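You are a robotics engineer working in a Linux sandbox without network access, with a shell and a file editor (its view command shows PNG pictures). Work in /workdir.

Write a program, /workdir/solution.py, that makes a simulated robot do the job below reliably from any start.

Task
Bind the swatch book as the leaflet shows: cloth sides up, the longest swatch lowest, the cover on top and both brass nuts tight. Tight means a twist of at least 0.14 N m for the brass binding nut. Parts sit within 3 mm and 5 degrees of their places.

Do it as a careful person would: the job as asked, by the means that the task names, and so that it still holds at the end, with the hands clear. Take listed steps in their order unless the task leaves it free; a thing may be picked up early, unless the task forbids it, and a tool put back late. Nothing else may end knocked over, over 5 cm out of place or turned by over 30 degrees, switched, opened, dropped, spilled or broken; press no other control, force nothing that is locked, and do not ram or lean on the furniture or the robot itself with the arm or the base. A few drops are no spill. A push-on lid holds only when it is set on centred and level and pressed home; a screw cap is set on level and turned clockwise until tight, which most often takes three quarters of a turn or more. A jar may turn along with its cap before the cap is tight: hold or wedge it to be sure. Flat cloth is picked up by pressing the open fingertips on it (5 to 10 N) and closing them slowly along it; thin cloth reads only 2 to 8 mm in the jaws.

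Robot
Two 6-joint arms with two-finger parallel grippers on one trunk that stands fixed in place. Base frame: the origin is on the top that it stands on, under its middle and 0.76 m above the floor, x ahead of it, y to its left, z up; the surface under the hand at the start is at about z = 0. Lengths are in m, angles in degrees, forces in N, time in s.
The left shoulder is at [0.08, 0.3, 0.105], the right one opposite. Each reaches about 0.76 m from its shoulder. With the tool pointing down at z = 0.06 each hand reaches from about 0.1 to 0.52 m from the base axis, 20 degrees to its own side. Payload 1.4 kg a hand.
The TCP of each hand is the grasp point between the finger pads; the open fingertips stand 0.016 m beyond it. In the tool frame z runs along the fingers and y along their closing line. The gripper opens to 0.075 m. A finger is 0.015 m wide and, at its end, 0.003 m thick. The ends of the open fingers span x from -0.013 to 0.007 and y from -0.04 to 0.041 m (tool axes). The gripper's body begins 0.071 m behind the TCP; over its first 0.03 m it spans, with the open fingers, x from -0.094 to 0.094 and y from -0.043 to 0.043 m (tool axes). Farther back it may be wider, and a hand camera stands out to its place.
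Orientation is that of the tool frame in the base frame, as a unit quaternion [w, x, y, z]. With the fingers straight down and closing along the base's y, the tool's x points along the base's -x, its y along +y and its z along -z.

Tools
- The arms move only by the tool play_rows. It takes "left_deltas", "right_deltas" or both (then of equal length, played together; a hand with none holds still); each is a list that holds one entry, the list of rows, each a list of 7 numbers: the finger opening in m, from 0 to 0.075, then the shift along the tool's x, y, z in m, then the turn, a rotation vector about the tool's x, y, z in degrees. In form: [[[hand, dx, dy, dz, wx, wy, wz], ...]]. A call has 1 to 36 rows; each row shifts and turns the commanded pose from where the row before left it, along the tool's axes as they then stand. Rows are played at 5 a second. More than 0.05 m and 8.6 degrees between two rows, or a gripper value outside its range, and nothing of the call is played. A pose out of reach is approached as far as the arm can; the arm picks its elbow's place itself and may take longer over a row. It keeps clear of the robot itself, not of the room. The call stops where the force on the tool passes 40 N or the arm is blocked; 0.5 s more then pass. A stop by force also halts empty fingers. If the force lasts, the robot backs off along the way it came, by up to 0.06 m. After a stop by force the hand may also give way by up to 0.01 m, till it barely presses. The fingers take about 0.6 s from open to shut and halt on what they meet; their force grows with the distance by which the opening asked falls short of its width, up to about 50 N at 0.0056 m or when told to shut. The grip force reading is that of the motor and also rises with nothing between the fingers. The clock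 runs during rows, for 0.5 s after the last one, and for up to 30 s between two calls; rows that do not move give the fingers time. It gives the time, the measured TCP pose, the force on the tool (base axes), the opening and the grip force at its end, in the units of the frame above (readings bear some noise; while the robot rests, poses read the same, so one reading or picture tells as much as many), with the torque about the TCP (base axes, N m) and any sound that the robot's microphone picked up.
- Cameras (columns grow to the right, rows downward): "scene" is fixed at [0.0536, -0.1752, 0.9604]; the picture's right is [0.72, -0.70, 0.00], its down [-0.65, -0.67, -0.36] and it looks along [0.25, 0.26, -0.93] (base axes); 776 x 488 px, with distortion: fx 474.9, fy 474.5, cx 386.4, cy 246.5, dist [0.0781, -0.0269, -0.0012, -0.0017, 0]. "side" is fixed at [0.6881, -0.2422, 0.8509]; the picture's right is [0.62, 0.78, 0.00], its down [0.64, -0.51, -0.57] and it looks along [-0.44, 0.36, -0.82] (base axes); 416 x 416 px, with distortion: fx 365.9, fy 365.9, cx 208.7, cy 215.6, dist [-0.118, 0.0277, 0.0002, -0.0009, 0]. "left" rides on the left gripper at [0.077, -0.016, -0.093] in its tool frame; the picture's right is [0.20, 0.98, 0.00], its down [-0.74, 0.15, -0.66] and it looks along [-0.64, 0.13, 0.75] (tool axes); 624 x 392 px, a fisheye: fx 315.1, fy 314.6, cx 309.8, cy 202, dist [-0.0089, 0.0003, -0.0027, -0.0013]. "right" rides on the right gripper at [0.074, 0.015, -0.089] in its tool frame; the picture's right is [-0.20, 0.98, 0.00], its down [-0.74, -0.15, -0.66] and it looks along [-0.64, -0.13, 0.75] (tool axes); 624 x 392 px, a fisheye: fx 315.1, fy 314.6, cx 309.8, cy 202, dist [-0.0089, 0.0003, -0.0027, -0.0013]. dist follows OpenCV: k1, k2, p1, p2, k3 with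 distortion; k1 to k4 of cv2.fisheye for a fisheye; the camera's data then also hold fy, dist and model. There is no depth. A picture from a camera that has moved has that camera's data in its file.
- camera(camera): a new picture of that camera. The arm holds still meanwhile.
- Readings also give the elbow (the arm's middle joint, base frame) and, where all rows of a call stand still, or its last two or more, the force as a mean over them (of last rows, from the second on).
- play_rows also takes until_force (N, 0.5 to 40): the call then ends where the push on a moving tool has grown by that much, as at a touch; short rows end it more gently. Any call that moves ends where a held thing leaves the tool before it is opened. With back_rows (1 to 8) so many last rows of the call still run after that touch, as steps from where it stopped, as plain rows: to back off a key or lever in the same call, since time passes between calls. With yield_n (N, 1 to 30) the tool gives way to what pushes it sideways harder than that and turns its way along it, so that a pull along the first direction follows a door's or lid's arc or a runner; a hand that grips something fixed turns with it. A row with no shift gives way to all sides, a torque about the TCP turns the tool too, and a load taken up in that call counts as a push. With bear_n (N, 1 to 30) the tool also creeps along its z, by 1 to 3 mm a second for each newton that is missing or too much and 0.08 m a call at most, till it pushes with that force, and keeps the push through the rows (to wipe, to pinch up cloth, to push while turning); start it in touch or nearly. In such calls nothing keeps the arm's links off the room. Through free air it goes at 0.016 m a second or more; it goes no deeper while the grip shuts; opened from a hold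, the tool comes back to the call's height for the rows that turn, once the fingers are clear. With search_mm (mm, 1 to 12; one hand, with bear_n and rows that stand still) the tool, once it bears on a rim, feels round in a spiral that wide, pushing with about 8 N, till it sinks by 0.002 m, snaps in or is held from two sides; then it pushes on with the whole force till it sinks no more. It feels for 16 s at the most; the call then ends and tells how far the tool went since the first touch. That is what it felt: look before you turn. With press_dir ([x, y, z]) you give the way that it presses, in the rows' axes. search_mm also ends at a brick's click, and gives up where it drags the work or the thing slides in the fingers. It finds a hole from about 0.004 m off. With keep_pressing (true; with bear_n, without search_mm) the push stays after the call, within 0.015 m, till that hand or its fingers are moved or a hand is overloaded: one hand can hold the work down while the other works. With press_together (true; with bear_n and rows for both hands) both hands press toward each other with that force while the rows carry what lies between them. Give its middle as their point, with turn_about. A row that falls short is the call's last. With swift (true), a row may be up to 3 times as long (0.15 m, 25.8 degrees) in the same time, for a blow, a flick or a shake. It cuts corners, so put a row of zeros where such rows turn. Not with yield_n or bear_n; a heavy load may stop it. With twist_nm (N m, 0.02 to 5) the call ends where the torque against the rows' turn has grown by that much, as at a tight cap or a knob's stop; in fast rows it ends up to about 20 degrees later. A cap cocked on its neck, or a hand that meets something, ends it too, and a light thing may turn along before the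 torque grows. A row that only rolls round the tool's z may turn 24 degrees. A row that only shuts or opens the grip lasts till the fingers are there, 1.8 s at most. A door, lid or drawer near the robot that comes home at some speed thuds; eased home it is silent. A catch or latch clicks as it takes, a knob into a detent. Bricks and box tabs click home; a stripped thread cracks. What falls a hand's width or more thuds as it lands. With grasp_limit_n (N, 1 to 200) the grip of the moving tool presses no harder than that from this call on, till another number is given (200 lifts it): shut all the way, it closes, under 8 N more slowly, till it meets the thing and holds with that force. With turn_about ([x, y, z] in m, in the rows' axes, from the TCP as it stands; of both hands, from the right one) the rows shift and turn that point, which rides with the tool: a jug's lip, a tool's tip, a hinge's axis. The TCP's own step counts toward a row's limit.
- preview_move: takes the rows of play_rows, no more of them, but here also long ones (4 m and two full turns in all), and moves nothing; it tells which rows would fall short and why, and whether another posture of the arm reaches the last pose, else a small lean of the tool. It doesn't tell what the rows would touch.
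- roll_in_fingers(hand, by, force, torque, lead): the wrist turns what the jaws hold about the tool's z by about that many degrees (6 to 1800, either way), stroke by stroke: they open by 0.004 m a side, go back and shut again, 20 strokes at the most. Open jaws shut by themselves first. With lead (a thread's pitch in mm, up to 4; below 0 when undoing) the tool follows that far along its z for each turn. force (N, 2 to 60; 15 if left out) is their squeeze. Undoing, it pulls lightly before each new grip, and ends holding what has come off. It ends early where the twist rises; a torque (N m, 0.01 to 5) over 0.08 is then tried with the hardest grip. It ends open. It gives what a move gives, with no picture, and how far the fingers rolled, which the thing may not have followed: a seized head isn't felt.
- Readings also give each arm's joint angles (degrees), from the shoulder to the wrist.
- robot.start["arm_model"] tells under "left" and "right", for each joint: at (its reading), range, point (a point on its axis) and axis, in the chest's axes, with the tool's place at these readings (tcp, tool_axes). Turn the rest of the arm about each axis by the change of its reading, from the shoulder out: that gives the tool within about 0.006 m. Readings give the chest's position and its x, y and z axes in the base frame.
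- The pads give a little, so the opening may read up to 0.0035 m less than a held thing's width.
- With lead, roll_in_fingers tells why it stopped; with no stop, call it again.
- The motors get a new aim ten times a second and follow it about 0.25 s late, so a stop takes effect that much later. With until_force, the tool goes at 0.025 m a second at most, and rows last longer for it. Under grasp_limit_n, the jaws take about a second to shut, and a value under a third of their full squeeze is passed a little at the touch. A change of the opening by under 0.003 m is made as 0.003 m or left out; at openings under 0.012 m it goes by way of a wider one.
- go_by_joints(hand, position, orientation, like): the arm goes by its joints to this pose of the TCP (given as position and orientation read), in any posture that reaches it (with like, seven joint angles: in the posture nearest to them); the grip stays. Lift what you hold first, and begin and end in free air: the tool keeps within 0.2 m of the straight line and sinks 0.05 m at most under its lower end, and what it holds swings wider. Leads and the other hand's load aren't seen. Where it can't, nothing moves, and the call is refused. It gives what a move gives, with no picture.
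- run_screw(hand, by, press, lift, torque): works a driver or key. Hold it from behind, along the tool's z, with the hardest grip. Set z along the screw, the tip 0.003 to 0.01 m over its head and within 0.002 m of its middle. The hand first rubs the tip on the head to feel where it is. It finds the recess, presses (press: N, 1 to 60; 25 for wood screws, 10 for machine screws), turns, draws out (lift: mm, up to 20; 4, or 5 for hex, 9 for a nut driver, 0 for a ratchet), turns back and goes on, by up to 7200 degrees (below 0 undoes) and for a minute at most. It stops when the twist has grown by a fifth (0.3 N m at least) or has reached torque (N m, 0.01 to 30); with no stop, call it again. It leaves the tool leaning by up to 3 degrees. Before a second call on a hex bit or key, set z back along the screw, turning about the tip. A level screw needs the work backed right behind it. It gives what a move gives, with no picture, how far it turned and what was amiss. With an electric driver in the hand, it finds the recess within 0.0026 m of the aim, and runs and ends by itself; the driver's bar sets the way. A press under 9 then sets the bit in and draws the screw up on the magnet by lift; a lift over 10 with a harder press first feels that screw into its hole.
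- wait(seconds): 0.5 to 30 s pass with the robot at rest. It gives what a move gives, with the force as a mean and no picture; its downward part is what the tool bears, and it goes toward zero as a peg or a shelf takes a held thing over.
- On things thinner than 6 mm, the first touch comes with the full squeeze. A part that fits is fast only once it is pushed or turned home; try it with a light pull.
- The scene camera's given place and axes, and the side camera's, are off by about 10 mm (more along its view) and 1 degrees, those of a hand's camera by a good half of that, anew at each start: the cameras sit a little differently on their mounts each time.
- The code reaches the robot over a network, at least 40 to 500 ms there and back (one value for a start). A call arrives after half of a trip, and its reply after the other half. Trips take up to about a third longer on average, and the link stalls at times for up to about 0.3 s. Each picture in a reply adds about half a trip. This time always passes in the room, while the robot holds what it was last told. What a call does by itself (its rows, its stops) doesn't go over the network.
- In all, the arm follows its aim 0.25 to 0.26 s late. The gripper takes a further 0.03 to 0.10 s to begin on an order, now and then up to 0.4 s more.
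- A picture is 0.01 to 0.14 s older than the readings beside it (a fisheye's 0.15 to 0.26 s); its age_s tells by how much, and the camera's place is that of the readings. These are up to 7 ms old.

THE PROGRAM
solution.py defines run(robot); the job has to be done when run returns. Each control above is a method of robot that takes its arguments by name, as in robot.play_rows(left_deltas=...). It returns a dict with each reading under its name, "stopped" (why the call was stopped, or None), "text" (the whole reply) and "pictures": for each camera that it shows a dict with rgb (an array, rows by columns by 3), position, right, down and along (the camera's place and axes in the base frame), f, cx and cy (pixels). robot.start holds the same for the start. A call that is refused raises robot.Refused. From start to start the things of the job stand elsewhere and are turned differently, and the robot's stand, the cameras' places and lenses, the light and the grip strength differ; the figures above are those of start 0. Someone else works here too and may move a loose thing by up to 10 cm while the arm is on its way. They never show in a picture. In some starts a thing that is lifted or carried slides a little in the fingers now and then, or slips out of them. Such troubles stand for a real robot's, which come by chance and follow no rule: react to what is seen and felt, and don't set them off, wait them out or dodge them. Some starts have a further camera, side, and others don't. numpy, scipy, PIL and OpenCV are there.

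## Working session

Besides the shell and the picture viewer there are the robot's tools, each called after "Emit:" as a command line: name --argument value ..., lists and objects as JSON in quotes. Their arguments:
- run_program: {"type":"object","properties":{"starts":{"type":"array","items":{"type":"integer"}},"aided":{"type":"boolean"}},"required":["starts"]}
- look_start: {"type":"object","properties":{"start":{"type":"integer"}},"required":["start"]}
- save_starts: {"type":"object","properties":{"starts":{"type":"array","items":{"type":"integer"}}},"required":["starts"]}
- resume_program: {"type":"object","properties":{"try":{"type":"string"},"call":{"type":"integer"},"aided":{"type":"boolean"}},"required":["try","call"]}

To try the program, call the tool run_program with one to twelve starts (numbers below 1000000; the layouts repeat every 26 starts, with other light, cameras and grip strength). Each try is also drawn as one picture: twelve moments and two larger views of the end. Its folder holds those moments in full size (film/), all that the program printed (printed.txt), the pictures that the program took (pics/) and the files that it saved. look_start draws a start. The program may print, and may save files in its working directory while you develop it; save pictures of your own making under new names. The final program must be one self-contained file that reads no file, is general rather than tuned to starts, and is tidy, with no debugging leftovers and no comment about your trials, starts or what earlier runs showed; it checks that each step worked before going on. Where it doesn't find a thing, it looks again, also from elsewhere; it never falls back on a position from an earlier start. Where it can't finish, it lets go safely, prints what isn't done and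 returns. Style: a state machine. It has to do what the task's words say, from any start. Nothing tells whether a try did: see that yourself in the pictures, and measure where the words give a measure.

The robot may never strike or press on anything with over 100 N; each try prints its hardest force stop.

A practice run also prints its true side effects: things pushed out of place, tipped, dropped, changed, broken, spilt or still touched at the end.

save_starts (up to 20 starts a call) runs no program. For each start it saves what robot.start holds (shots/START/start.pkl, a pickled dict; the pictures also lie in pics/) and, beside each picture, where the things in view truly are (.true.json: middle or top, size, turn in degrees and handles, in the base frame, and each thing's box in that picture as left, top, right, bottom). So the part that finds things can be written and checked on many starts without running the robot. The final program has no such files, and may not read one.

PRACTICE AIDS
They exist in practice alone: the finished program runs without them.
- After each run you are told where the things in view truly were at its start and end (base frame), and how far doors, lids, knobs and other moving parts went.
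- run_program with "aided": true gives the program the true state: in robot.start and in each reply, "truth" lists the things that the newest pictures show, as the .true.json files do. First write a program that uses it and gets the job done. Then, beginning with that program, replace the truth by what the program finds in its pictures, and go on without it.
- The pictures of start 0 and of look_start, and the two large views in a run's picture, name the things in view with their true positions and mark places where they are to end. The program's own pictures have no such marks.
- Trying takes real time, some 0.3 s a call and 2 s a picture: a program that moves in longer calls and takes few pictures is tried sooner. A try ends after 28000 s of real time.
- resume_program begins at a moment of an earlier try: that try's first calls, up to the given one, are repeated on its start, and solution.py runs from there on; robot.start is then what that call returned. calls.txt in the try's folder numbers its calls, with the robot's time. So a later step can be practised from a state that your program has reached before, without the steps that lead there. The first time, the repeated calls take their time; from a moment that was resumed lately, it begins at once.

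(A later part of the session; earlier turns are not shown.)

```bash
cd /workdir && cat src/d_arm.py src/e_parts.py
```

```text
# --------------------------------------------------------------------------------------------
# An arm: kinematics, calibration from what its camera sees, and motion
# --------------------------------------------------------------------------------------------

class Setback(Exception):
    """A step did not work as meant."""


def lifted(tool):
    """The pose at travelling height, or above."""
    return shift(z=max(0.0, TRAVEL - tool[2, 3])) @ tool


class Arm:
    JOINTS = [0, 1, 3, 4, 5, 6]
    # Calibration: joint offsets, joint sag per lever, camera mount, the jig's x, y and yaw.
    PRIOR = np.r_[np.zeros(6), 0, -0.03, -0.02, -0.15, -0.25, 0, np.zeros(9)]
    PRIOR_SPREAD = np.r_[0.009, 0.015, 0.015, 0.04, 0.04, 0.04, 1e-6, 0.04, 0.04, 0.1, 0.15, 1e-6,
                         [0.008] * 3, [0.006] * 3, 0.02, 0.02, 0.03]
    FRICTION = 0.2 * DEG
    AHEAD, FOLDED = np.radians((0, 25, 75, 80, 90, 0)), np.radians((0, -20, 95, 85, 90, 0))
    PLAY = spread(0.12 * DEG, 0.12 * DEG, 0.6 * MM, 0.4 * MM)

    def __init__(self, robot, side):
        self.robot, self.side = robot, side
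        start = robot.start
        model = start["arm_model"][side]
        chest = pose(np.array(start["chest axes"]).T, start["chest position"])
        self.home = np.radians(model["at"])[self.JOINTS]
        self.limits = np.radians(model["range"])[self.JOINTS]
        self.points = carry(chest, np.array(model["point"])[self.JOINTS])
        axes = np.array(model["axis"])[self.JOINTS] @ chest[:3, :3].T
        self.axes = axes / np.linalg.norm(axes, axis=1, keepdims=True)
        self.home_tool = chest @ pose(Rotation.from_matrix(np.array(model["tool_axes"]).T).as_matrix(), model["tcp"])
        self.parked = self.FOLDED + (60 * DEG * np.sign(self.points[0, 1] * self.axes[0, 2]), 0, 0, 0, 0, 0)
        self.take(start)
        self.command = self.read_tool
        self.trim = np.zeros(6)
        self.jaws = self.sent_jaws = WIDE_OPEN
        self.stopped, self.caution = False, 0.0
        self.nominal_mount = inverse(self.read_tool) @ camera_pose(start["pictures"][side])
        self.sightings, self.mount_fits, self.first_jig = [], [], None
        self.adopt(self.PRIOR)

    # Kinematics

    def chain(self, joints):
        """The tool's pose, and each joint's twist in the base frame."""
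        frame, twists = np.eye(4), np.empty((6, 6))
        for index, (point, axis, angle) in enumerate(zip(self.points, self.axes, joints - self.home)):
            (x, y, z), (a, b, c) = frame[:3, :3] @ point + frame[:3, 3], frame[:3, :3] @ axis
            twists[:, index] = a, b, c, y * c - z * b, z * a - x * c, x * b - y * a
            rotation = cv2.Rodrigues(axis * angle)[0]
            frame = frame @ pose(rotation, point - rotation @ point)
        return frame @ self.home_tool, twists

    def levers(self, joints):
        tool, twists = self.chain(joints)
        x, y, _ = carry(tool, (-0.04, 0, -0.12))
        return twists[5] + twists[0] * y - twists[1] * x

    def true_chain(self, joints, levers=None):
        levers = self.levers(joints) if levers is None else levers
        tool, twists = self.chain(joints + self.calibration[:6] + self.calibration[6:12] * levers)
        twists[3:] += self.datum_lever @ twists[:3]
        return self.datum @ tool, twists

    def solve(self, goal, joints, chain=None):
        """Joints near the given ones that put the tool at the goal, and how far they miss it."""
        joints, scale = joints.copy(), np.repeat([0.2, 1.0], 3)
        for _ in range(25):
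            tool, twists = (chain or self.true_chain)(joints)
            error = untwist(inverse(tool) @ goal) * scale
            if np.linalg.norm(error) < 2e-5:
                break
            jacobian = (adjoint(inverse(tool)) @ twists) * scale[:, None]
            step = np.linalg.solve(jacobian.T @ jacobian + 2e-5 * np.eye(6), jacobian.T @ error)
            joints += step * min(1.0, 0.4 / (np.abs(step).max() + 1e-9))
        return joints, np.linalg.norm(error)

    def outward(self, frame):
        """The level way from the arm's base to a frame."""
        return (frame[:3, 3] - self.points[0]) * (1, 1, 0)

    def overreach(self, tool):
        """How far hand and wrist stand out past the leaflet, which leans back, or what stands upright to its right."""
        x, y, z = np.vstack([carry(tool, HAND), carry(tool, WRIST) + WRIST_BULGE * unit(self.outward(tool))]).T
        lean = 0 if self.first_jig is None else np.interp(self.jig[1, 3] - y, LEAFLET_END, (LEAFLET_LEAN, 0))
        return max(0.0, *(x + self.caution - LEAFLET_FOOT - lean * z))

    def rough_posture(self, goal):
        bearing = np.arctan2(*self.outward(goal @ shift(-0.044, 0, -0.185))[1::-1])
        roll = wrapped(yaw_of(goal) - bearing - np.pi)
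        return np.r_[bearing * np.sign(self.axes[0, 2]), np.radians([25, 80, 70, 90]), roll * np.sign(self.axes[5, 2])]

    def posture(self, goal):
        """The elbow-up joints for a tool pose, and the angle by which they keep off their limits."""
        joints, miss = self.solve(goal, self.rough_posture(goal))
        room = np.minimum(joints - self.limits[:, 0], self.limits[:, 1] - joints) - (0, 0, 12 * DEG, 0, 0, 0)
        return joints, room.min() if miss < 0.5 * MM else -np.inf

    def reaches(self, *goals, margin=2 * DEG):
        return (all(abs(self.rough_posture(goal)[5]) < self.limits[5, 1] + 15 * DEG for goal in goals)
                and all(self.posture(goal)[1] > margin for goal in goals))

    # Calibration

    @property
    def mount(self):
        return self.nominal_mount @ twist(self.calibration[12:18])

    @property
    def jig(self):
        x, y, yaw = self.calibration[18:]
        return self.first_jig @ flat(x, y, 0, yaw)

    @property
    def jig_sights(self):
        return sum(sighting[-1] is None for sighting in self.sightings)

    @property
    def tool(self):
        return self.true_chain(self.joints)[0]

    def learn_mount(self, picture):
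        """Find the camera's place on the hand from the fingers in its picture."""
        outline, guess = partial(finger_outline, self.opening), inverse(self.nominal_mount)
        lever = adjoint(self.nominal_mount)
        doubt = lever @ np.diag(self.PRIOR_SPREAD[12:18] ** 2) @ lever.T
        starts = [picture.best_shift(outline, shift(z=depth) @ guess, guess[:2, :3], 11 * MM, MM, picture.lens)
                  for depth in np.arange(-15, 16, 6) * MM]
        fit = max((picture.fit(outline, guess, doubt, 6, picture.lens, start) for start in starts), key=Fit.count)
        if min(fit.share("one"), fit.share("other")) < 0.6:
            return False
        self.mount_fits.append((untwist(guess @ inverse(fit.in_camera)), lever.T @ fit.information @ lever))
        self.calibrate()
        return True

    def learn(self, picture, fit, height=None):
        """Calibrate with a sight of the jig, or of a thing that lies level at a known height."""
        noise = np.linalg.inv(fit.information + np.linalg.inv(spread(0.5, 0.5, 0.1, 0.1))) + self.PLAY
        if height is not None:
            noise += spread(0.15 * DEG, 1.0, 1.0, 0.3 * MM)
        self.sightings.append((picture.joints, self.levers(picture.joints), fit.in_camera, np.linalg.inv(noise), height))
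        self.calibrate()
        picture.eye = self.true_chain(picture.joints)[0] @ self.mount

    def adopt(self, calibration):
        """Take on a calibration. Its datum: with the arm straight ahead, the TCP is where it is read."""
        self.calibration, levers = calibration, self.levers(self.AHEAD)
        tool, twists = self.chain(self.AHEAD + calibration[:6] + calibration[6:12] * levers)
        self.datum = shift(*(self.chain(self.AHEAD)[0] - tool)[:3, 3])
        self.datum_lever = adjoint(self.datum)[3:, :3]
        moves = -(adjoint(shift(*-tool[:3, 3])) @ twists)[3:]
        self.datum_moves = np.hstack([moves, moves * levers])

    def calibrate(self):
        for _ in range(3):
            normal = np.diag(self.PRIOR_SPREAD ** -2)
            gradient = normal @ (self.calibration - self.PRIOR)
            for value, information in self.mount_fits:
                normal[12:18, 12:18] += information
                gradient[12:18] += information @ (self.calibration[12:18] - value)
            for joints, levers, in_camera, information, height in self.sightings:
                tool, twists = self.true_chain(joints, levers)
                seen = tool @ self.mount @ in_camera
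                error = untwist(inverse(self.jig if height is None else levelled(seen, height)) @ seen)
                moves = np.hstack([twists, twists * levers])
                moves[3:] += self.datum_moves
                jig_moves = -np.eye(6)[:, [3, 4, 2]] * (height is None)
                jacobian = np.hstack([adjoint(inverse(seen)) @ moves, adjoint(inverse(in_camera)), jig_moves])
                weight = information / max(1.0, np.sqrt(error @ information @ error / 12))
                normal += jacobian.T @ weight @ jacobian
                gradient += jacobian.T @ weight @ error
            self.adopt(self.calibration - np.linalg.solve(normal, gradient))

    # Readings

    def take(self, reply):
        side = self.side
        w, x, y, z = reply[f"{side}_orientation"]
        self.read_tool = pose(Rotation.from_quat([x, y, z, w]).as_matrix(), reply[f"{side}_position"])
        rough = np.radians(reply[f"{side}_joint angles"])[self.JOINTS]
        self.joints = self.solve(self.read_tool, rough, self.chain)[0]
        self.opening = reply[f"{side}_opening"]
        self.force = np.array(reply.get(f"{side}_mean force", reply[f"{side}_wrist_force"]))
        self.reply = reply

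    def picture_from(self, data):
        picture = Picture(data, self.tool @ self.mount)
        picture.joints = self.joints
        camera = inverse(self.mount)
        bodies = [box_edges((-0.09, 0.012), (-0.07, 0.07), (-0.1, -0.066))]
        corner = FINGER_EDGES + (0, self.opening / 2, 0)
        base = np.array([[6 * MM, self.opening / 2, -0.056], corner[5] + (0, 2 * MM, -9 * MM), corner[5] + (-0.05, 0, -0.02)])
        for part in (corner[[0, 1, 2, 3, 4]], np.vstack([corner[[1, 2, 4, 5]], base])):
            bodies += [part, part * (1, -1, 1)]
        picture.clear = picture.without(*(carry(camera, body) for body in bodies))
        return picture

    def look(self):
        return self.picture_from(self.robot.camera(camera=self.side)["pictures"][self.side])

    # Motion

    def row(self, start, end):
        step = untwist(inverse(start) @ end)
        return [float(value) for value in (self.jaws, *step[3:], *np.degrees(step[:3]))]

    def play(self, poses, hold, **options):
        """Set the jaws, then lead the command through these poses (as read); tell whether it got to the last."""
        frames = [self.command] * (1 if self.jaws == self.sent_jaws else 2)
        most = 20 * DEG if options.get("swift") else 8.4 * DEG
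        for goal in poses:
            last, step = frames[-1], untwist(inverse(frames[-1]) @ goal)
            count = max(1, int(np.ceil(max(np.linalg.norm(step[:3]) / most, np.linalg.norm(step[3:]) / 0.045))))
            frames += [blend(last, goal, (index + 1) / count) for index in range(count)]
        frames += frames[-1:] * hold
        return all(self.play_rows(frames[first:first + 37], **options) for first in range(0, len(frames) - 1, 36))

    def play_rows(self, frames, **options):
        rows = [self.row(start, end) for start, end in zip(frames, frames[1:])]
        self.take(self.robot.play_rows(**{f"{self.side}_deltas": [rows]}, **options))
        lag = untwist(inverse(frames[-1]) @ self.read_tool)
        self.stopped = bool(self.reply["stopped"] or "out of reach" in self.reply["text"]
                            or np.linalg.norm(lag[3:]) > 0.025 or np.linalg.norm(lag[:3]) > 6 * DEG)
        self.command, self.sent_jaws = frames[-1], self.jaws
        self.caution += 8 * MM * ("leant on" in self.reply["text"])
        if self.stopped:
            self.resync()
        return not self.stopped

    def resync(self):
        """Infer the command from where the arm rests."""
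        self.command = self.chain(self.joints + self.trim)[0]

    def follow(self, path, hold=1, **options):
        """Move along a path of joints, leading each by what its friction would make it trail."""
        poses = []
        for last, joints in zip([self.joints] + path, path):
            lead = self.trim + self.FRICTION * np.clip((joints - last) / (0.1 * DEG), -1, 1)
            poses.append(self.chain(np.clip(joints + lead, *(self.limits + (DEG, -DEG)).T))[0])
        return self.play(poses, hold, **options)

    def retrim(self, joints):
        self.trim = np.clip(self.trim + 0.4 * (joints - self.joints), -1.5 * DEG, 1.5 * DEG)

    def straight(self, *goals, step=0.02, angle=8.01 * DEG):
        """The path of joints for straight lines through true tool poses."""
        path, last = [self.joints], self.tool
        for goal in goals:
            way = untwist(inverse(last) @ goal)
            count = max(1, int(np.ceil(max(np.linalg.norm(way[:3]) / angle, np.linalg.norm(way[3:]) / step))))
            for index in range(count):
                path.append(self.solve(blend(last, goal, (index + 1) / count), path[-1])[0])
            last = goal
        return path[1:]

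    def curve(self, first, final):
        """The path of joints round the arm's base, with the tool's height changing evenly, clear of the leaflet."""
        start, goal = self.true_chain(first)[0], self.true_chain(final)[0]
        steps = max(np.abs(final - first).max() / (6.5 * DEG), np.linalg.norm((goal - start)[:3, 3]) / 0.028) + 1
        path, allowed = [], (self.overreach(start), self.overreach(goal))
        for share in np.linspace(0, 1, int(steps) + 2)[1:]:
            share -= 0.3 * np.sin(2 * np.pi * share) / (2 * np.pi)
            joints = first + share * (final - first)
            frame = self.true_chain(joints)[0]
            frame[2, 3] = max(frame[2, 3], start[2, 3] + share * (goal[2, 3] - start[2, 3]))
            frame[0, 3] = min(frame[0, 3], max(start[0, 3], goal[0, 3], LEAFLET_FOOT - 0.08))
            frame[0, 3] -= max(0.0, self.overreach(frame) - np.interp(share, (0, 1), allowed))
            path.append(self.solve(frame, joints)[0])
        return path

    def route(self, *postures):
        """The path of joints through free air to these postures; a low hand rises first, a parked one turns in."""
        path = [self.joints]
        if self.tool[2, 3] < TRAVEL - 0.015:
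            path += self.straight(lifted(self.tool))
        for posture in (self.FOLDED,) * self.is_parked + postures:
            path += self.curve(path[-1], posture)
        return path[1:]

    def sketch(self, *postures, short_rows=0):
        """The route to these postures as rows for a preview: up to nine long ones, then the short last ones."""
        path = self.route(*postures)
        split = max(0, len(path) - short_rows)
        path = path[:split][::-(split // 9 + 1)][::-1] + path[split:]
        poses = [self.chain(joints + self.trim)[0] for joints in path]
        return [self.row(start, end) for start, end in zip([self.command] + poses, poses)]

    def travel(self, path, hold):
        if not self.follow(path, hold):
            raise Setback(f"the {self.side} arm was stopped: {self.reply['stopped'] or 'it fell short'}")

    def glide(self, *goals, step=0.02, hold=1):
        self.travel(self.straight(*goals, step=step), hold)

    def swing(self, *postures):
        self.travel(self.route(*postures), 2)
        self.retrim(postures[-1])

    def swing_to(self, goal):
        self.swing(self.posture(goal)[0])

    def rise(self, step=8 * MM):
        """Lift the hand to its travelling height; aslant, toward open ground, if the robot itself is in the way."""
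        try:
            self.glide(lifted(self.tool), step=step)
        except Setback:
            if "would meet" not in self.reply["text"]:
                raise
            self.glide(shift(*0.03 * unit((0.25, 0, 0) - self.outward(self.tool))) @ lifted(self.tool), step=step)

    @property
    def is_parked(self):
        return bool(np.abs(self.joints - self.parked).max() < 5 * DEG)

    def park(self):
        if not self.is_parked:
            self.swing(self.FOLDED, self.parked)

    def miss(self, goal):
        return np.linalg.norm(untwist(inverse(self.tool) @ goal) * (0.03, 0.03, 0.03, 1, 1, 0.5))

    def settle(self, goal, tolerance=0.6 * MM, tries=4):
        """Nudge the tool, in free air, until it rests on the goal."""
        for _ in range(tries):
            if self.miss(goal) < tolerance:
                break
            self.glide(goal)
            self.retrim(self.solve(goal, self.joints)[0])

    def set_jaws(self, opening, **options):
        self.jaws, self.sent_jaws = opening, None
        self.play([], 0, **options)

    def let_go(self, opening):
        strained = self.stopped
        self.set_jaws(opening)
        if strained:
            self.resync()
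# --------------------------------------------------------------------------------------------
# The parts, and how the hand takes them. A grip is the tool's pose in the part's frame.
# --------------------------------------------------------------------------------------------

def pinch(x, depth, yaw, pitch):
    """The grip that has the fingertips this deep below the part's top face."""
    return flat(x, 0, -depth, yaw) @ DOWNWARD @ turn(y=pitch) @ shift(z=-FINGERTIP)


def fingertip_height(tool):
    return carry(tool, FINGER_EDGES[:2])[:, 2].min()


class Room:
    """A map of how far each place on the bench is from the nearest of some points."""
    CELL = 3 * MM

    def __init__(self, points):
        self.map = np.ones([int((high - low) / self.CELL) for low, high in BENCH], np.uint8)
        self.map[self.cells(points)] = 0
        self.map = cv2.distanceTransform(self.map, cv2.DIST_L2, 5) * self.CELL

    def cells(self, points):
        return tuple(np.clip((points[..., axis] - low) / self.CELL, 0, self.map.shape[axis] - 1).astype(int)
                     for axis, (low, _) in enumerate(BENCH))

    def around(self, points):
        return self.map[self.cells(points)].min(-1)


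class Plate:
    """A swatch or the cover; `layer` counts up from the book's back."""
    width, height, gap, squeeze, size_doubt = WIDTH, THICKNESS, WIDE_OPEN, 25, 0.002
    levels, level_doubt = (THICKNESS, REST_TOP + THICKNESS), 4.5 * MM
    posts, bores, sink = (0, 1), HOLES, 3.2 * MM
    find = staticmethod(find_plates)

    def __init__(self, layer):
        self.length, is_cover = LENGTHS[layer], layer == len(LENGTHS) - 1
        self.name = "the cover" if is_cover else f"the swatch of {self.length / MM:.0f} mm"
        self.middle = SPINE + self.length / 2
        self.seat = shift(z=stack_top(layer + 1))
        self.outline = cover_outline if is_cover else partial(plate_outline, self.length)
        self.body = box_edges((SPINE, SPINE + self.length), (-WIDTH / 2, WIDTH / 2), (-THICKNESS, 0))
        self.footprint = patch((SPINE, SPINE + self.length), WIDTH / 2 + 12 * MM)

    def grips(self, frame, room):
        """Across the plate, from either end, with their costs: the best reach between the rest's rails."""
        deep = min(THICKNESS + 3 * MM, (frame @ shift(self.middle))[2, 3] + 0.5 * MM)
        for offset, pitch, yaw in product((0, -0.03, 0.03, -0.05, 0.05), (0, -8, 8, -15, 15, -21, 21), (0, np.pi)):
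            if abs(offset) < self.length / 2 - 0.012:
                depth = THICKNESS if abs(offset) == 0.03 else deep
                for roll in (0, -6, 6) if depth > THICKNESS + 2 * MM else (0,):
                    grip = turn(x=roll * DEG) @ pinch(self.middle + offset, depth, yaw, pitch * DEG)
                    yield frame, grip, abs(pitch) + 18 * bool(offset) - 20 * abs(offset) + 100 * bool(roll)

    def shows(self, fit):
        return fit.share("near", "far") > 0.7 and fit.share(*EDGES) > 0.7 and fit.count(*EDGES) > 35


class Nut:
    """A binding nut, for the post with this index."""
    length, width, height, gap, squeeze, size_doubt = 0.0, 2 * NUT_RADIUS, NUT_HEIGHT, 40 * MM, 200, 0.025
    turning_gap, light_squeeze, ample_twist, least_twist = 35 * MM, 15, 0.22, 0.16
    levels, level_doubt = (stack_top(len(LENGTHS)) + NUT_HEIGHT, NUT_HEIGHT), 9 * MM
    middle, depth, bores, sink = 0.0, 10.5 * MM, (0.0,), 2.4 * MM
    find, outline = staticmethod(find_nuts), staticmethod(nut_outline)
    body = np.vstack([arc((0, 0, z), NUT_RADIUS, 16)[:, :3] for z in (-NUT_HEIGHT, 0)])
    footprint, turning_grip = patch((-NUT_RADIUS, NUT_RADIUS), NUT_RADIUS), pinch(0, depth, 0, 0)

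    def __init__(self, post):
        self.name = ("the first nut", "the second nut")[post]
        self.posts = (post,)
        self.seat = shift(HOLES[post], 0, stack_top(len(LENGTHS)) + NUT_HEIGHT)

    def grips(self, frame, room):
        """From all sides, with their costs: the best keep the fingers off other things."""
        fingers = np.array(list(product((-8 * MM, 4 * MM, 16 * MM), (-25 * MM, 25 * MM), [0])))
        for yaw in np.arange(0, 360, 15) * DEG:
            turned = flat(*frame[:3, 3], yaw)
            cramped = max(0.0, 15 * MM - room.around(carry(turned, fingers)))
            for pitch in (0, -10, 10, -20, 20, -30, 30):
                yield turned, pinch(0, self.depth, 0, pitch * DEG), abs(pitch) + 4 * cramped / MM + 3 * abs(np.cos(yaw))

    def stroke(self, arm, frame):
        """The yaws through which this arm can turn the nut with upright fingers."""
        yaws = sweep(arm, frame, inverse(self.turning_grip))
        if len(yaws) < 4:
            raise Setback("the arm cannot turn it")
        return yaws

    def shows(self, fit):
        return fit.share("rim") > 0.5 and fit.share("rim", "bore") > 0.55 and fit.count() > 35


def view_of(arm, part, frame, grip):
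    """The tool's pose, drawn back from a grip and kept off the arm's base, at which its camera sees the whole part."""
    back = np.sign(grip[0, 0]) * max(0.0, part.length / 2 - 0.04)
    off_middle = (grip @ shift(z=FINGERTIP))[0, 3] - part.middle
    view = frame @ shift(back - off_middle) @ grip @ shift(z=-0.07)
    outward = arm.outward(view)
    return shift(*outward * max(0.0, 0.14 / np.linalg.norm(outward) - 1)) @ view


def stretch(arm, tool):
    """How far a pose lies beyond the arm's easy reach."""
    return max(0.0, np.linalg.norm(arm.outward(tool)) - 0.45)


def centred(held):
    """The hold as it is once the fingers have squared the part up and pushed it to their middle."""
    across = held[:3, 1] * np.sign(held[1, 1])
    squared = PADS @ turn(*np.cross(across, (0, 1, 0))) @ inverse(PADS) @ held
    return shift(y=-squared[1, 3]) @ squared


def upright(held, most):
    """The hold as it would be if the part had swung no farther than this between the pads."""
    swing = np.arctan2(-held[0, 2], -held[2, 2])
    return PADS @ turn(y=np.clip(swing, -most, most) - swing) @ inverse(PADS) @ held


def sweep(arm, axis, held):
    """The yaws, clockwise, through which this arm can turn a nut on an axis without letting go."""
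    middle = np.arctan2(*arm.outward(axis)[1::-1])
    yaws = middle + np.arange(104, -105, -8) * DEG
    good = np.r_[0, [arm.reaches(flat(*axis[:3, 3], yaw) @ inverse(held)) for yaw in yaws], 0]
    first, last = max(np.flatnonzero(np.diff(good)).reshape(-1, 2), key=np.ptp, default=(0, 0))
    return yaws[first:last]


@dataclass
class Plan:
    """How to take a part: directly to its posts, or else to a stopover on the bench, for another grip."""
    arm: Arm
    frame: np.ndarray
    grip: np.ndarray
    direct: bool = True

    @property
    def tool(self):
        return self.frame @ self.grip

    def is_like(self, other):
        return (self.arm is other.arm and apart(self.frame, other.frame) < 0.045
                and angle_between(self.tool, other.tool) < 35 * DEG)
```

```bash
cd /workdir && sed -n 1,330p src/f_binder.py
```

```text
# --------------------------------------------------------------------------------------------
# The job, as a state machine: each state does one step, checks it and returns the next state
# --------------------------------------------------------------------------------------------

VIEWPOINTS = [(side, np.radians(joints)) for side, joints in (
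    ("left", (68, 8, 67, 85, 90, -25)), ("left", (55, -10, 85, 85, 90, -40)), ("left", (20, -20, 95, 85, 90, -70)),
    ("left", (-12, -20, 95, 85, 90, -100)), ("left", (-40, -15, 90, 85, 90, -110)), ("left", (-5, -20, 95, 85, 90, -10)),
    ("left", (15, -20, 95, 85, 90, 90)), ("right", (-55, -10, 85, 85, 90, 40)), ("right", (-25, -20, 95, 85, 90, -90)),
    ("right", (-10, -20, 95, 85, 90, 80)))]
VIEWPOINT_CHANGE = np.radians((-8, 5, -5, 0, 0, 7))
NUDGES = np.array([(0, 0), (0, 0), (-2.5, 0), (2.5, 0), (0, -2.5), (0, 2.5)]) * MM
WIGGLE = np.vstack([arc((0, 0, -5.5 * MM), 2.5 * MM, 10)[:, :3], (0, 0, -6.5 * MM)])
MOST_SETBACKS, MOST_STEPS = 8, 150


class Binder:
    def __init__(self, robot):
        self.robot = robot
        self.arms = {side: Arm(robot, side) for side in ("left", "right")}
        self.arm = self.arms["left"]
        self.todo = [Plate(layer) for layer in range(len(LENGTHS))] + [Nut(post) for post in (0, 1)]
        self.done = []
        self.spots, self.rests, self.failed = [], [], []
        self.back = np.eye(4)
        self.plan = self.held = self.first_held = self.nut = None
        self.surveys = self.steps = self.setbacks = self.presses = self.turns = self.twists = 0
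        self.at_book = False

    def run(self):
        state = self.prepare
        while self.todo and self.setbacks <= MOST_SETBACKS and self.steps <= MOST_STEPS:
            self.steps += 1
            try:
                state = state()
            except (Setback, self.robot.Refused) as trouble:
                print(f"Setback with {self.part.name}: {trouble}")
                self.setbacks += 1
                self.failed += [self.plan] if self.plan else []
                state = self.recover
        self.finish()

    @property
    def part(self):
        return self.todo[0]

    @property
    def layers(self):
        return min(len(self.done), len(LENGTHS))

    def book(self, arm=None):
        return (arm or self.arm).jig @ self.back

    # Looking

    def other(self, arm):
        return next(other for other in self.arms.values() if other is not arm)

    def use(self, arm):
        """Make this the working arm, with the other one out of the way."""
        self.other(arm).park()
        self.arm = arm

    def pictures_all_round(self):
        change = VIEWPOINT_CHANGE * (0, 1, -1)[self.surveys % 3]
        self.surveys += 1
        for side, joints in VIEWPOINTS:
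            self.use(self.arms[side])
            self.arm.swing(joints + change)
            yield self.arm.look()
        self.arm.park()
        for camera in {"scene", "side"} & set(self.robot.start["pictures"]):
            yield Picture(self.robot.camera(camera=camera)["pictures"][camera])

    def is_bound(self, spot, eye):
        """Whether a sight is that of the book itself."""
        if spot.length == 0:
            places = [self.book() @ part.seat for part in self.done[len(LENGTHS):]]
        elif spot.distance < NEAR and spot.mismatch(self.part) < 4 * MM:
            return apart(spot.frame, self.book()) < 5 * MM
        elif abs(np.sin(yaw_of(spot.frame) - yaw_of(self.book()))) < 0.2:
            places = [self.book() @ shift(x, 0, stack_top(self.layers)) for x in np.arange(-0.03, 0.13, 0.01)]
        else:
            places = []
        ray = (spot.frame - eye)[:3, 3] / spot.distance
        return any(np.linalg.norm(np.cross(ray, (place - eye)[:3, 3])) < 8 * MM + 0.025 * spot.distance
                   and (spot.distance > NEAR or spot.frame[2, 3] < place[2, 3] + 20 * MM) for place in places)

    def notice(self, picture, finders, height=0.012):
        """Note the loose parts in a picture, after a setback also on the book; nearer sights overrule farther ones."""
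        seen, heights = [], [height] + [stack_top(self.layers) + self.part.height] * (self.setbacks > 0)
        for spot in chain(*(find(picture, height) for find, height in product(finders, heights))):
            if spot.frame[0, 3] > LEAFLET_FOOT + 0.035 or self.is_bound(spot, picture.eye):
                continue
            same = [old for old in self.spots if (old.length == 0) == (spot.length == 0)
                    and apart(old.frame, spot.frame) < 0.015 + 0.04 * max(old.distance, spot.distance)]
            if not any(old in seen or (np.isnan(old.length), old.distance) < (np.isnan(spot.length), spot.distance)
                       for old in same):
                self.spots = [old for old in self.spots if old not in same] + [spot]
                seen.append(spot)
        return seen

    def forget(self, frame):
        self.spots = [spot for spot in self.spots
                      if apart(spot.frame, frame) > 0.03 or spot.mismatch(self.part) == np.inf]

    def see_book(self, picture, parts):
        """Calibrate on the jig, then measure the posts: the book, which bears these parts, has some play in it."""
        arm, camera, layers = self.arm, inverse(picture.eye), min(len(parts), len(LENGTHS))
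        hiding = [] if self.held is None else [carry(inverse(arm.mount) @ self.held, self.part.body)]
        bound = [carry(camera @ self.book() @ part.seat, part.body) for part in parts]
        doubt = spread(DEG, DEG, 4 * MM, 3 * MM)
        fit = picture.fit(jig_outline, camera @ arm.jig, doubt, 6, picture.without(*hiding, *bound))
        if fit.share() > 0.65 and fit.count() > 30:
            arm.learn(picture, fit)
        outline = partial(posts_outline, layers, range(len(parts) - layers, len(HOLES)))
        guess, mask = inverse(picture.eye) @ self.book(), picture.without(*hiding, *bound[layers:])
        starts = guess, picture.best_shift(outline, guess, np.eye(3)[:2], 4 * MM, 0.5 * MM, mask)
        fit = picture.best_fit(outline, guess, spread(0.1 * DEG, DEG, 2 * MM, 0.2 * MM), 3, starts, mask)
        if fit.share() > 0.65 and min(fit.count(f"post {post}") for post in self.part.posts) > 14:
            self.back = levelled(inverse(arm.jig) @ picture.eye @ fit.in_camera @ shift(z=POST_TOP), 0)

    def measure_held(self, picture):
        """Measure how the part lies in the fingers, for it may have slid or swung; tell whether it shows."""
        arm, part = self.arm, self.part
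        mask = picture.clear if isinstance(part, Plate) else picture.lens
        guess, pads = inverse(arm.mount) @ self.held, inverse(self.held) @ PADS
        lever = adjoint(pads)
        doubt = lever @ np.diag(np.square([1.5 * DEG, 20 * DEG, 1.5 * DEG, 15 * MM, 1.5 * MM, 15 * MM])) @ lever.T
        starts = [guess] + [picture.best_shift(part.outline, guess @ pads @ turn(y=swing * DEG) @ inverse(pads),
                                               pads[:3, [0, 2]].T, 12 * MM, MM, mask) for swing in (0, -7, 7, -15, 15, -25, 25)]
        fit = picture.best_fit(part.outline, guess, doubt, 4, starts, mask)
        if part.shows(fit):
            expected = inverse(arm.mount) @ self.first_held
            slide = np.linalg.norm((fit.in_camera - expected)[:3, 3])
            mostly_down = spread(1, 1, 0.5 * MM + 0.1 * slide, 0.5 * MM + slide)
            self.held = arm.mount @ fit.drawn_to(expected, mostly_down, part.size_doubt)
        return part.shows(fit)

    def see_held(self):
        picture = self.arm.look()
        if not (self.is_holding() and self.measure_held(picture)):
            raise Setback("it is not in the fingers as it should be")
        return picture

    def see_nut(self, height_doubt):
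        """Measure the nut on its post; tell whether it is there."""
        picture, part = self.arm.look(), self.part
        to_go = max(0.0, THREAD_TURNS - self.turns) * THREAD_PITCH
        expected = inverse(picture.eye) @ self.book() @ part.seat @ shift(z=to_go)
        starts = [expected @ shift(z=height) for height in np.arange(-4, 9, 2) * MM]
        fit = max((picture.fit(part.outline, start, spread(DEG, 0.1 * DEG, 2 * MM, 2 * MM), 5, picture.lens) for start in starts),
                  key=lambda fit: fit.score)
        nut = picture.eye @ fit.drawn_to(expected, spread(1, 1, 1.2 * MM, height_doubt), part.size_doubt)
        self.nut = levelled(nut, nut[2, 3])
        return part.shows(fit) and apart(nut, self.book() @ part.seat) < 5 * MM

    def is_holding(self):
        return self.arm.jaws == 0 and abs(self.arm.opening - self.part.width) < 5 * MM

    # Planning

    def room(self, apart_from=None):
        """The room between what is known to stand on the bench, save the part at this frame."""
        points = [carry(self.arm.jig @ shift(JIG_MIDDLE), patch((-0.125, 0.125), 0.043)), *self.rests,
                  patch((-0.06, 0.06), 0.06), patch((LEAFLET_FOOT + 0.01, LEAFLET_FOOT + 0.02), 0.6)]
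        points += [arm.points[0] + patch((-0.06, 0.04), 0.1) for arm in self.arms.values()]
        points += [spot.footprint() for spot in self.spots
                   if apart_from is None or apart(spot.frame, apart_from) > 10 * MM]
        return Room(np.vstack(points))

    def is_clear(self, arm, *goals):
        """Whether the robot itself, with the other arm parked, lets the hand go to these poses and a little beyond."""
        other, outward = self.other(arm), arm.outward(goals[-1])
        beyond = shift(*4 * MM * unit(outward) * np.sign(np.linalg.norm(outward) - 0.25))
        away = [] if other.is_parked else other.sketch(other.FOLDED, other.parked)
        there = arm.sketch(*(arm.posture(beyond @ goal)[0] for goal in goals), short_rows=18)
        rows = {f"{other.side}_deltas": [away + [[other.jaws] + [0] * 6] * len(there)],
                f"{arm.side}_deltas": [[[arm.jaws] + [0] * 6] * len(away) + there]}
        return "would meet" not in self.robot.preview_move(**rows)["text"]

    def entry(self, arm, held, margin):
        """Where the part is when it just touches the tips of its posts; None if the arm cannot work there."""
        part = self.part
        seat = self.book(arm) @ part.seat
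        if not arm.jig_sights or tilt_of(held @ DOWNWARD) > 26 * DEG or abs(inverse(held)[0, 3] - part.middle) > 22 * MM:
            return None
        if isinstance(part, Nut) and len(sweep(arm, seat, inverse(part.turning_grip))) < 20:
            return None
        for yaw in sweep(arm, seat, held)[:-8] if isinstance(part, Nut) else [yaw_of(seat)]:
            entry = flat(*seat[:2, 3], POST_TOP + part.height, yaw)
            stations = levelled(entry, seat[2, 3]), shift(z=0.03) @ entry
            if arm.reaches(*(station @ inverse(held) for station in stations), margin=margin):
                return entry
        return None

    def plans(self, frame, room, kept=None):
        """All ways to take the part from this place, the best first. A cost of 1 is a degree of lean."""
        plans = []
        for (turned, grip, cost), arm in product(self.part.grips(frame, room), self.arms.values()):
            plan = Plan(arm, turned, grip)
            cost += 2.5 * arm.overreach(plan.tool) / MM + 0.25 * stretch(arm, plan.tool) / MM
            cost += 3 * (arm is not self.arm) + 30 * (kept is not None and not plan.is_like(kept))
            cost += 55 * max(0, sum(map(plan.is_like, self.failed)) - 1)
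            plans += [(cost + 0.25 * stretch(arm, arm.jig @ self.part.seat @ grip) / MM, plan),
                      (cost + 50, replace(plan, direct=False))]
        return [plan for _, plan in sorted(plans, key=itemgetter(0))]

    def works(self, plan):
        arm, tool = plan.arm, plan.tool
        stations = view_of(arm, self.part, plan.frame, plan.grip), shift(z=0.035) @ tool, tool, shift(z=0.075) @ tool
        return (arm.reaches(*stations) and not (plan.direct and self.entry(arm, inverse(plan.grip), 4 * DEG) is None)
                and self.is_clear(arm, *stations))

    def free_places(self, room):
        """Where the part could lie on the bench, first with much room, near the jig and in line with it."""
        part, jig, places = self.part, self.arm.jig, []
        middles = np.array(list(product(np.arange(0.12, 0.47, 0.015), np.arange(-0.1, 0.4, 0.02), [0])))
        for yaw in np.arange(-165, 181, 15) * DEG:
            turned = flat(0, 0, part.height, yaw_of(jig) + yaw) @ shift(-part.middle)
            rooms = np.minimum(room.around(middles[:, None] + carry(turned, part.footprint)), 35 * MM)
            costs = 0.05 * np.linalg.norm(middles - jig[:3, 3], axis=1) + 0.005 * abs(yaw) - rooms
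            places += [(costs[index], shift(*middles[index]) @ turned) for index in np.flatnonzero(rooms > 10 * MM)]
        return [place for _, place in sorted(places, key=itemgetter(0))]

    def stopovers(self, arm, held, handy):
        """The free places where this arm can set the part down; from handy ones the next grip can bind it."""
        room = self.room()
        for place in self.free_places(room):
            stations = shift(z=0.08) @ place @ inverse(held), place @ inverse(held)
            if not arm.overreach(stations[1]) and arm.reaches(*stations):
                onward = [plan for plan in self.plans(place, room) if plan.direct][:20]
                if (not handy or any(map(self.works, onward))) and self.is_clear(arm, *stations):
                    yield place

    def plan_for(self, frame, kept=None):
        """The best plan that works; at a pinch, one that only gets the part to another place."""
        detours = []
        for plan in self.plans(frame, self.room(frame), kept):
            if (plan.direct or not any(map(plan.is_like, detours))) and self.works(plan):
                if plan.direct or next(self.stopovers(plan.arm, inverse(plan.grip), True), None) is not None:
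                    return plan
                detours.append(plan)
        if not detours:
            self.forget(frame)
            raise Setback("no arm can take it from where it lies")
        return detours[0]

    # States: getting ready

    def prepare(self):
        for arm in self.arms.values():
            if not arm.learn_mount(arm.picture_from(self.robot.start["pictures"][arm.side])):
                arm.swing(arm.FOLDED)
                arm.learn_mount(arm.look())
        return self.locate_jig

    def locate_jig(self):
        left, right = self.arms.values()
        for picture in chain([Picture(self.robot.start["pictures"]["scene"])], self.pictures_all_round()):
            if fit := find_jig(picture):
                self.calibrate_on_jig(left, levelled(picture.eye @ fit.in_camera, 0))
                if left.jig_sights:
                    self.calibrate_on_jig(right, left.jig)
                    return self.survey
        raise Setback("the jig is not to be seen")

    def calibrate_on_jig(self, arm, guess):
        """Look at the jig from three sides."""
        self.use(arm)
        if not arm.jig_sights:
            arm.first_jig = guess
        for yaw in (0, 35, -35, 180, 145, 215):
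            middle = arm.jig @ flat(JIG_MIDDLE, 0, 0, yaw * DEG) @ DOWNWARD
            views = [lifted(middle @ turn(y=pitch * DEG) @ shift(0.08, 0, -0.11)) for pitch in (0, -12, -24, 12)]
            if arm.jig_sights < 3 and (views := list(filter(arm.reaches, views))):
                arm.swing_to(views[0])
                picture = arm.look()
                if fit := find_jig(picture):
                    arm.learn(picture, fit)

    def survey(self):
        """Look all round: at first for the whole kit, later only for the part that is missing."""
        self.spots = [replace(spot, distance=FAR) for spot in self.spots if self.setbacks <= MOST_SETBACKS / 2]
        from_scratch = not self.spots
        for picture in self.pictures_all_round():
            self.notice(picture, (find_plates, find_nuts))
            found = any(spot.mismatch(self.part) < 6 * MM for spot in self.spots)
            if found and (not from_scratch or sum(np.isfinite(spot.length) for spot in self.spots) >= len(self.todo)):
                break
        if all(spot.mismatch(self.part) == np.inf for spot in self.spots):
            raise Setback("it is not to be seen")
        return self.choose

    # States: fetching a part

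    def choose(self):
        spot = min(self.spots, key=lambda spot: spot.mismatch(self.part) + 0.01 * spot.distance, default=None)
        if spot is None or spot.mismatch(self.part) == np.inf:
            return self.survey
        height_tells = spot.distance < NEAR or spot.frame[2, 3] > 0.045
        self.plan = self.plan_for(spot.frame if height_tells else levelled(spot.frame, self.part.levels[-1]))
        return self.approach

    def approach(self):
        """Look at the part from close by: it may be another one, or have been moved."""
        part, plan, arm = self.part, self.plan, self.plan.arm
        self.use(arm)
        arm.jaws = part.gap
        arm.swing_to(view_of(arm, part, plan.frame, plan.grip))
        picture = arm.look()
        self.forget(plan.frame)
        seen = self.notice(picture, [part.find], max(0.012, plan.frame[2, 3] - 0.004))
        spot = min((spot for spot in seen if spot.mismatch(part) < 6 * MM), key=lambda spot: apart(spot.frame, plan.frame), default=None)
        if spot is None:
            raise Setback("it is not where it was seen")
        if apart(spot.frame, plan.frame) > 0.04:
            return self.choose
        spot.frame = self.measure(picture, spot.frame, ROUGHLY)
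        self.plan = self.plan_for(spot.frame, plan)
        return self.grasp if self.plan.is_like(plan) else self.approach

    def measure(self, picture, frame, doubt):
        """The part's pose from a near picture; one that lies level also calibrates the arm."""
        part, guess = self.part, inverse(picture.eye) @ frame
        starts = guess, picture.best_shift(part.outline, guess, np.eye(3)[:2], 8 * MM, MM)
        fit = picture.best_fit(part.outline, guess, doubt, 5, starts)
        if not part.shows(fit):
            raise Setback("it is no longer under the hand")
        frame = picture.eye @ fit.in_camera
        level = min(part.levels, key=lambda level: abs(level - frame[2, 3]))
```

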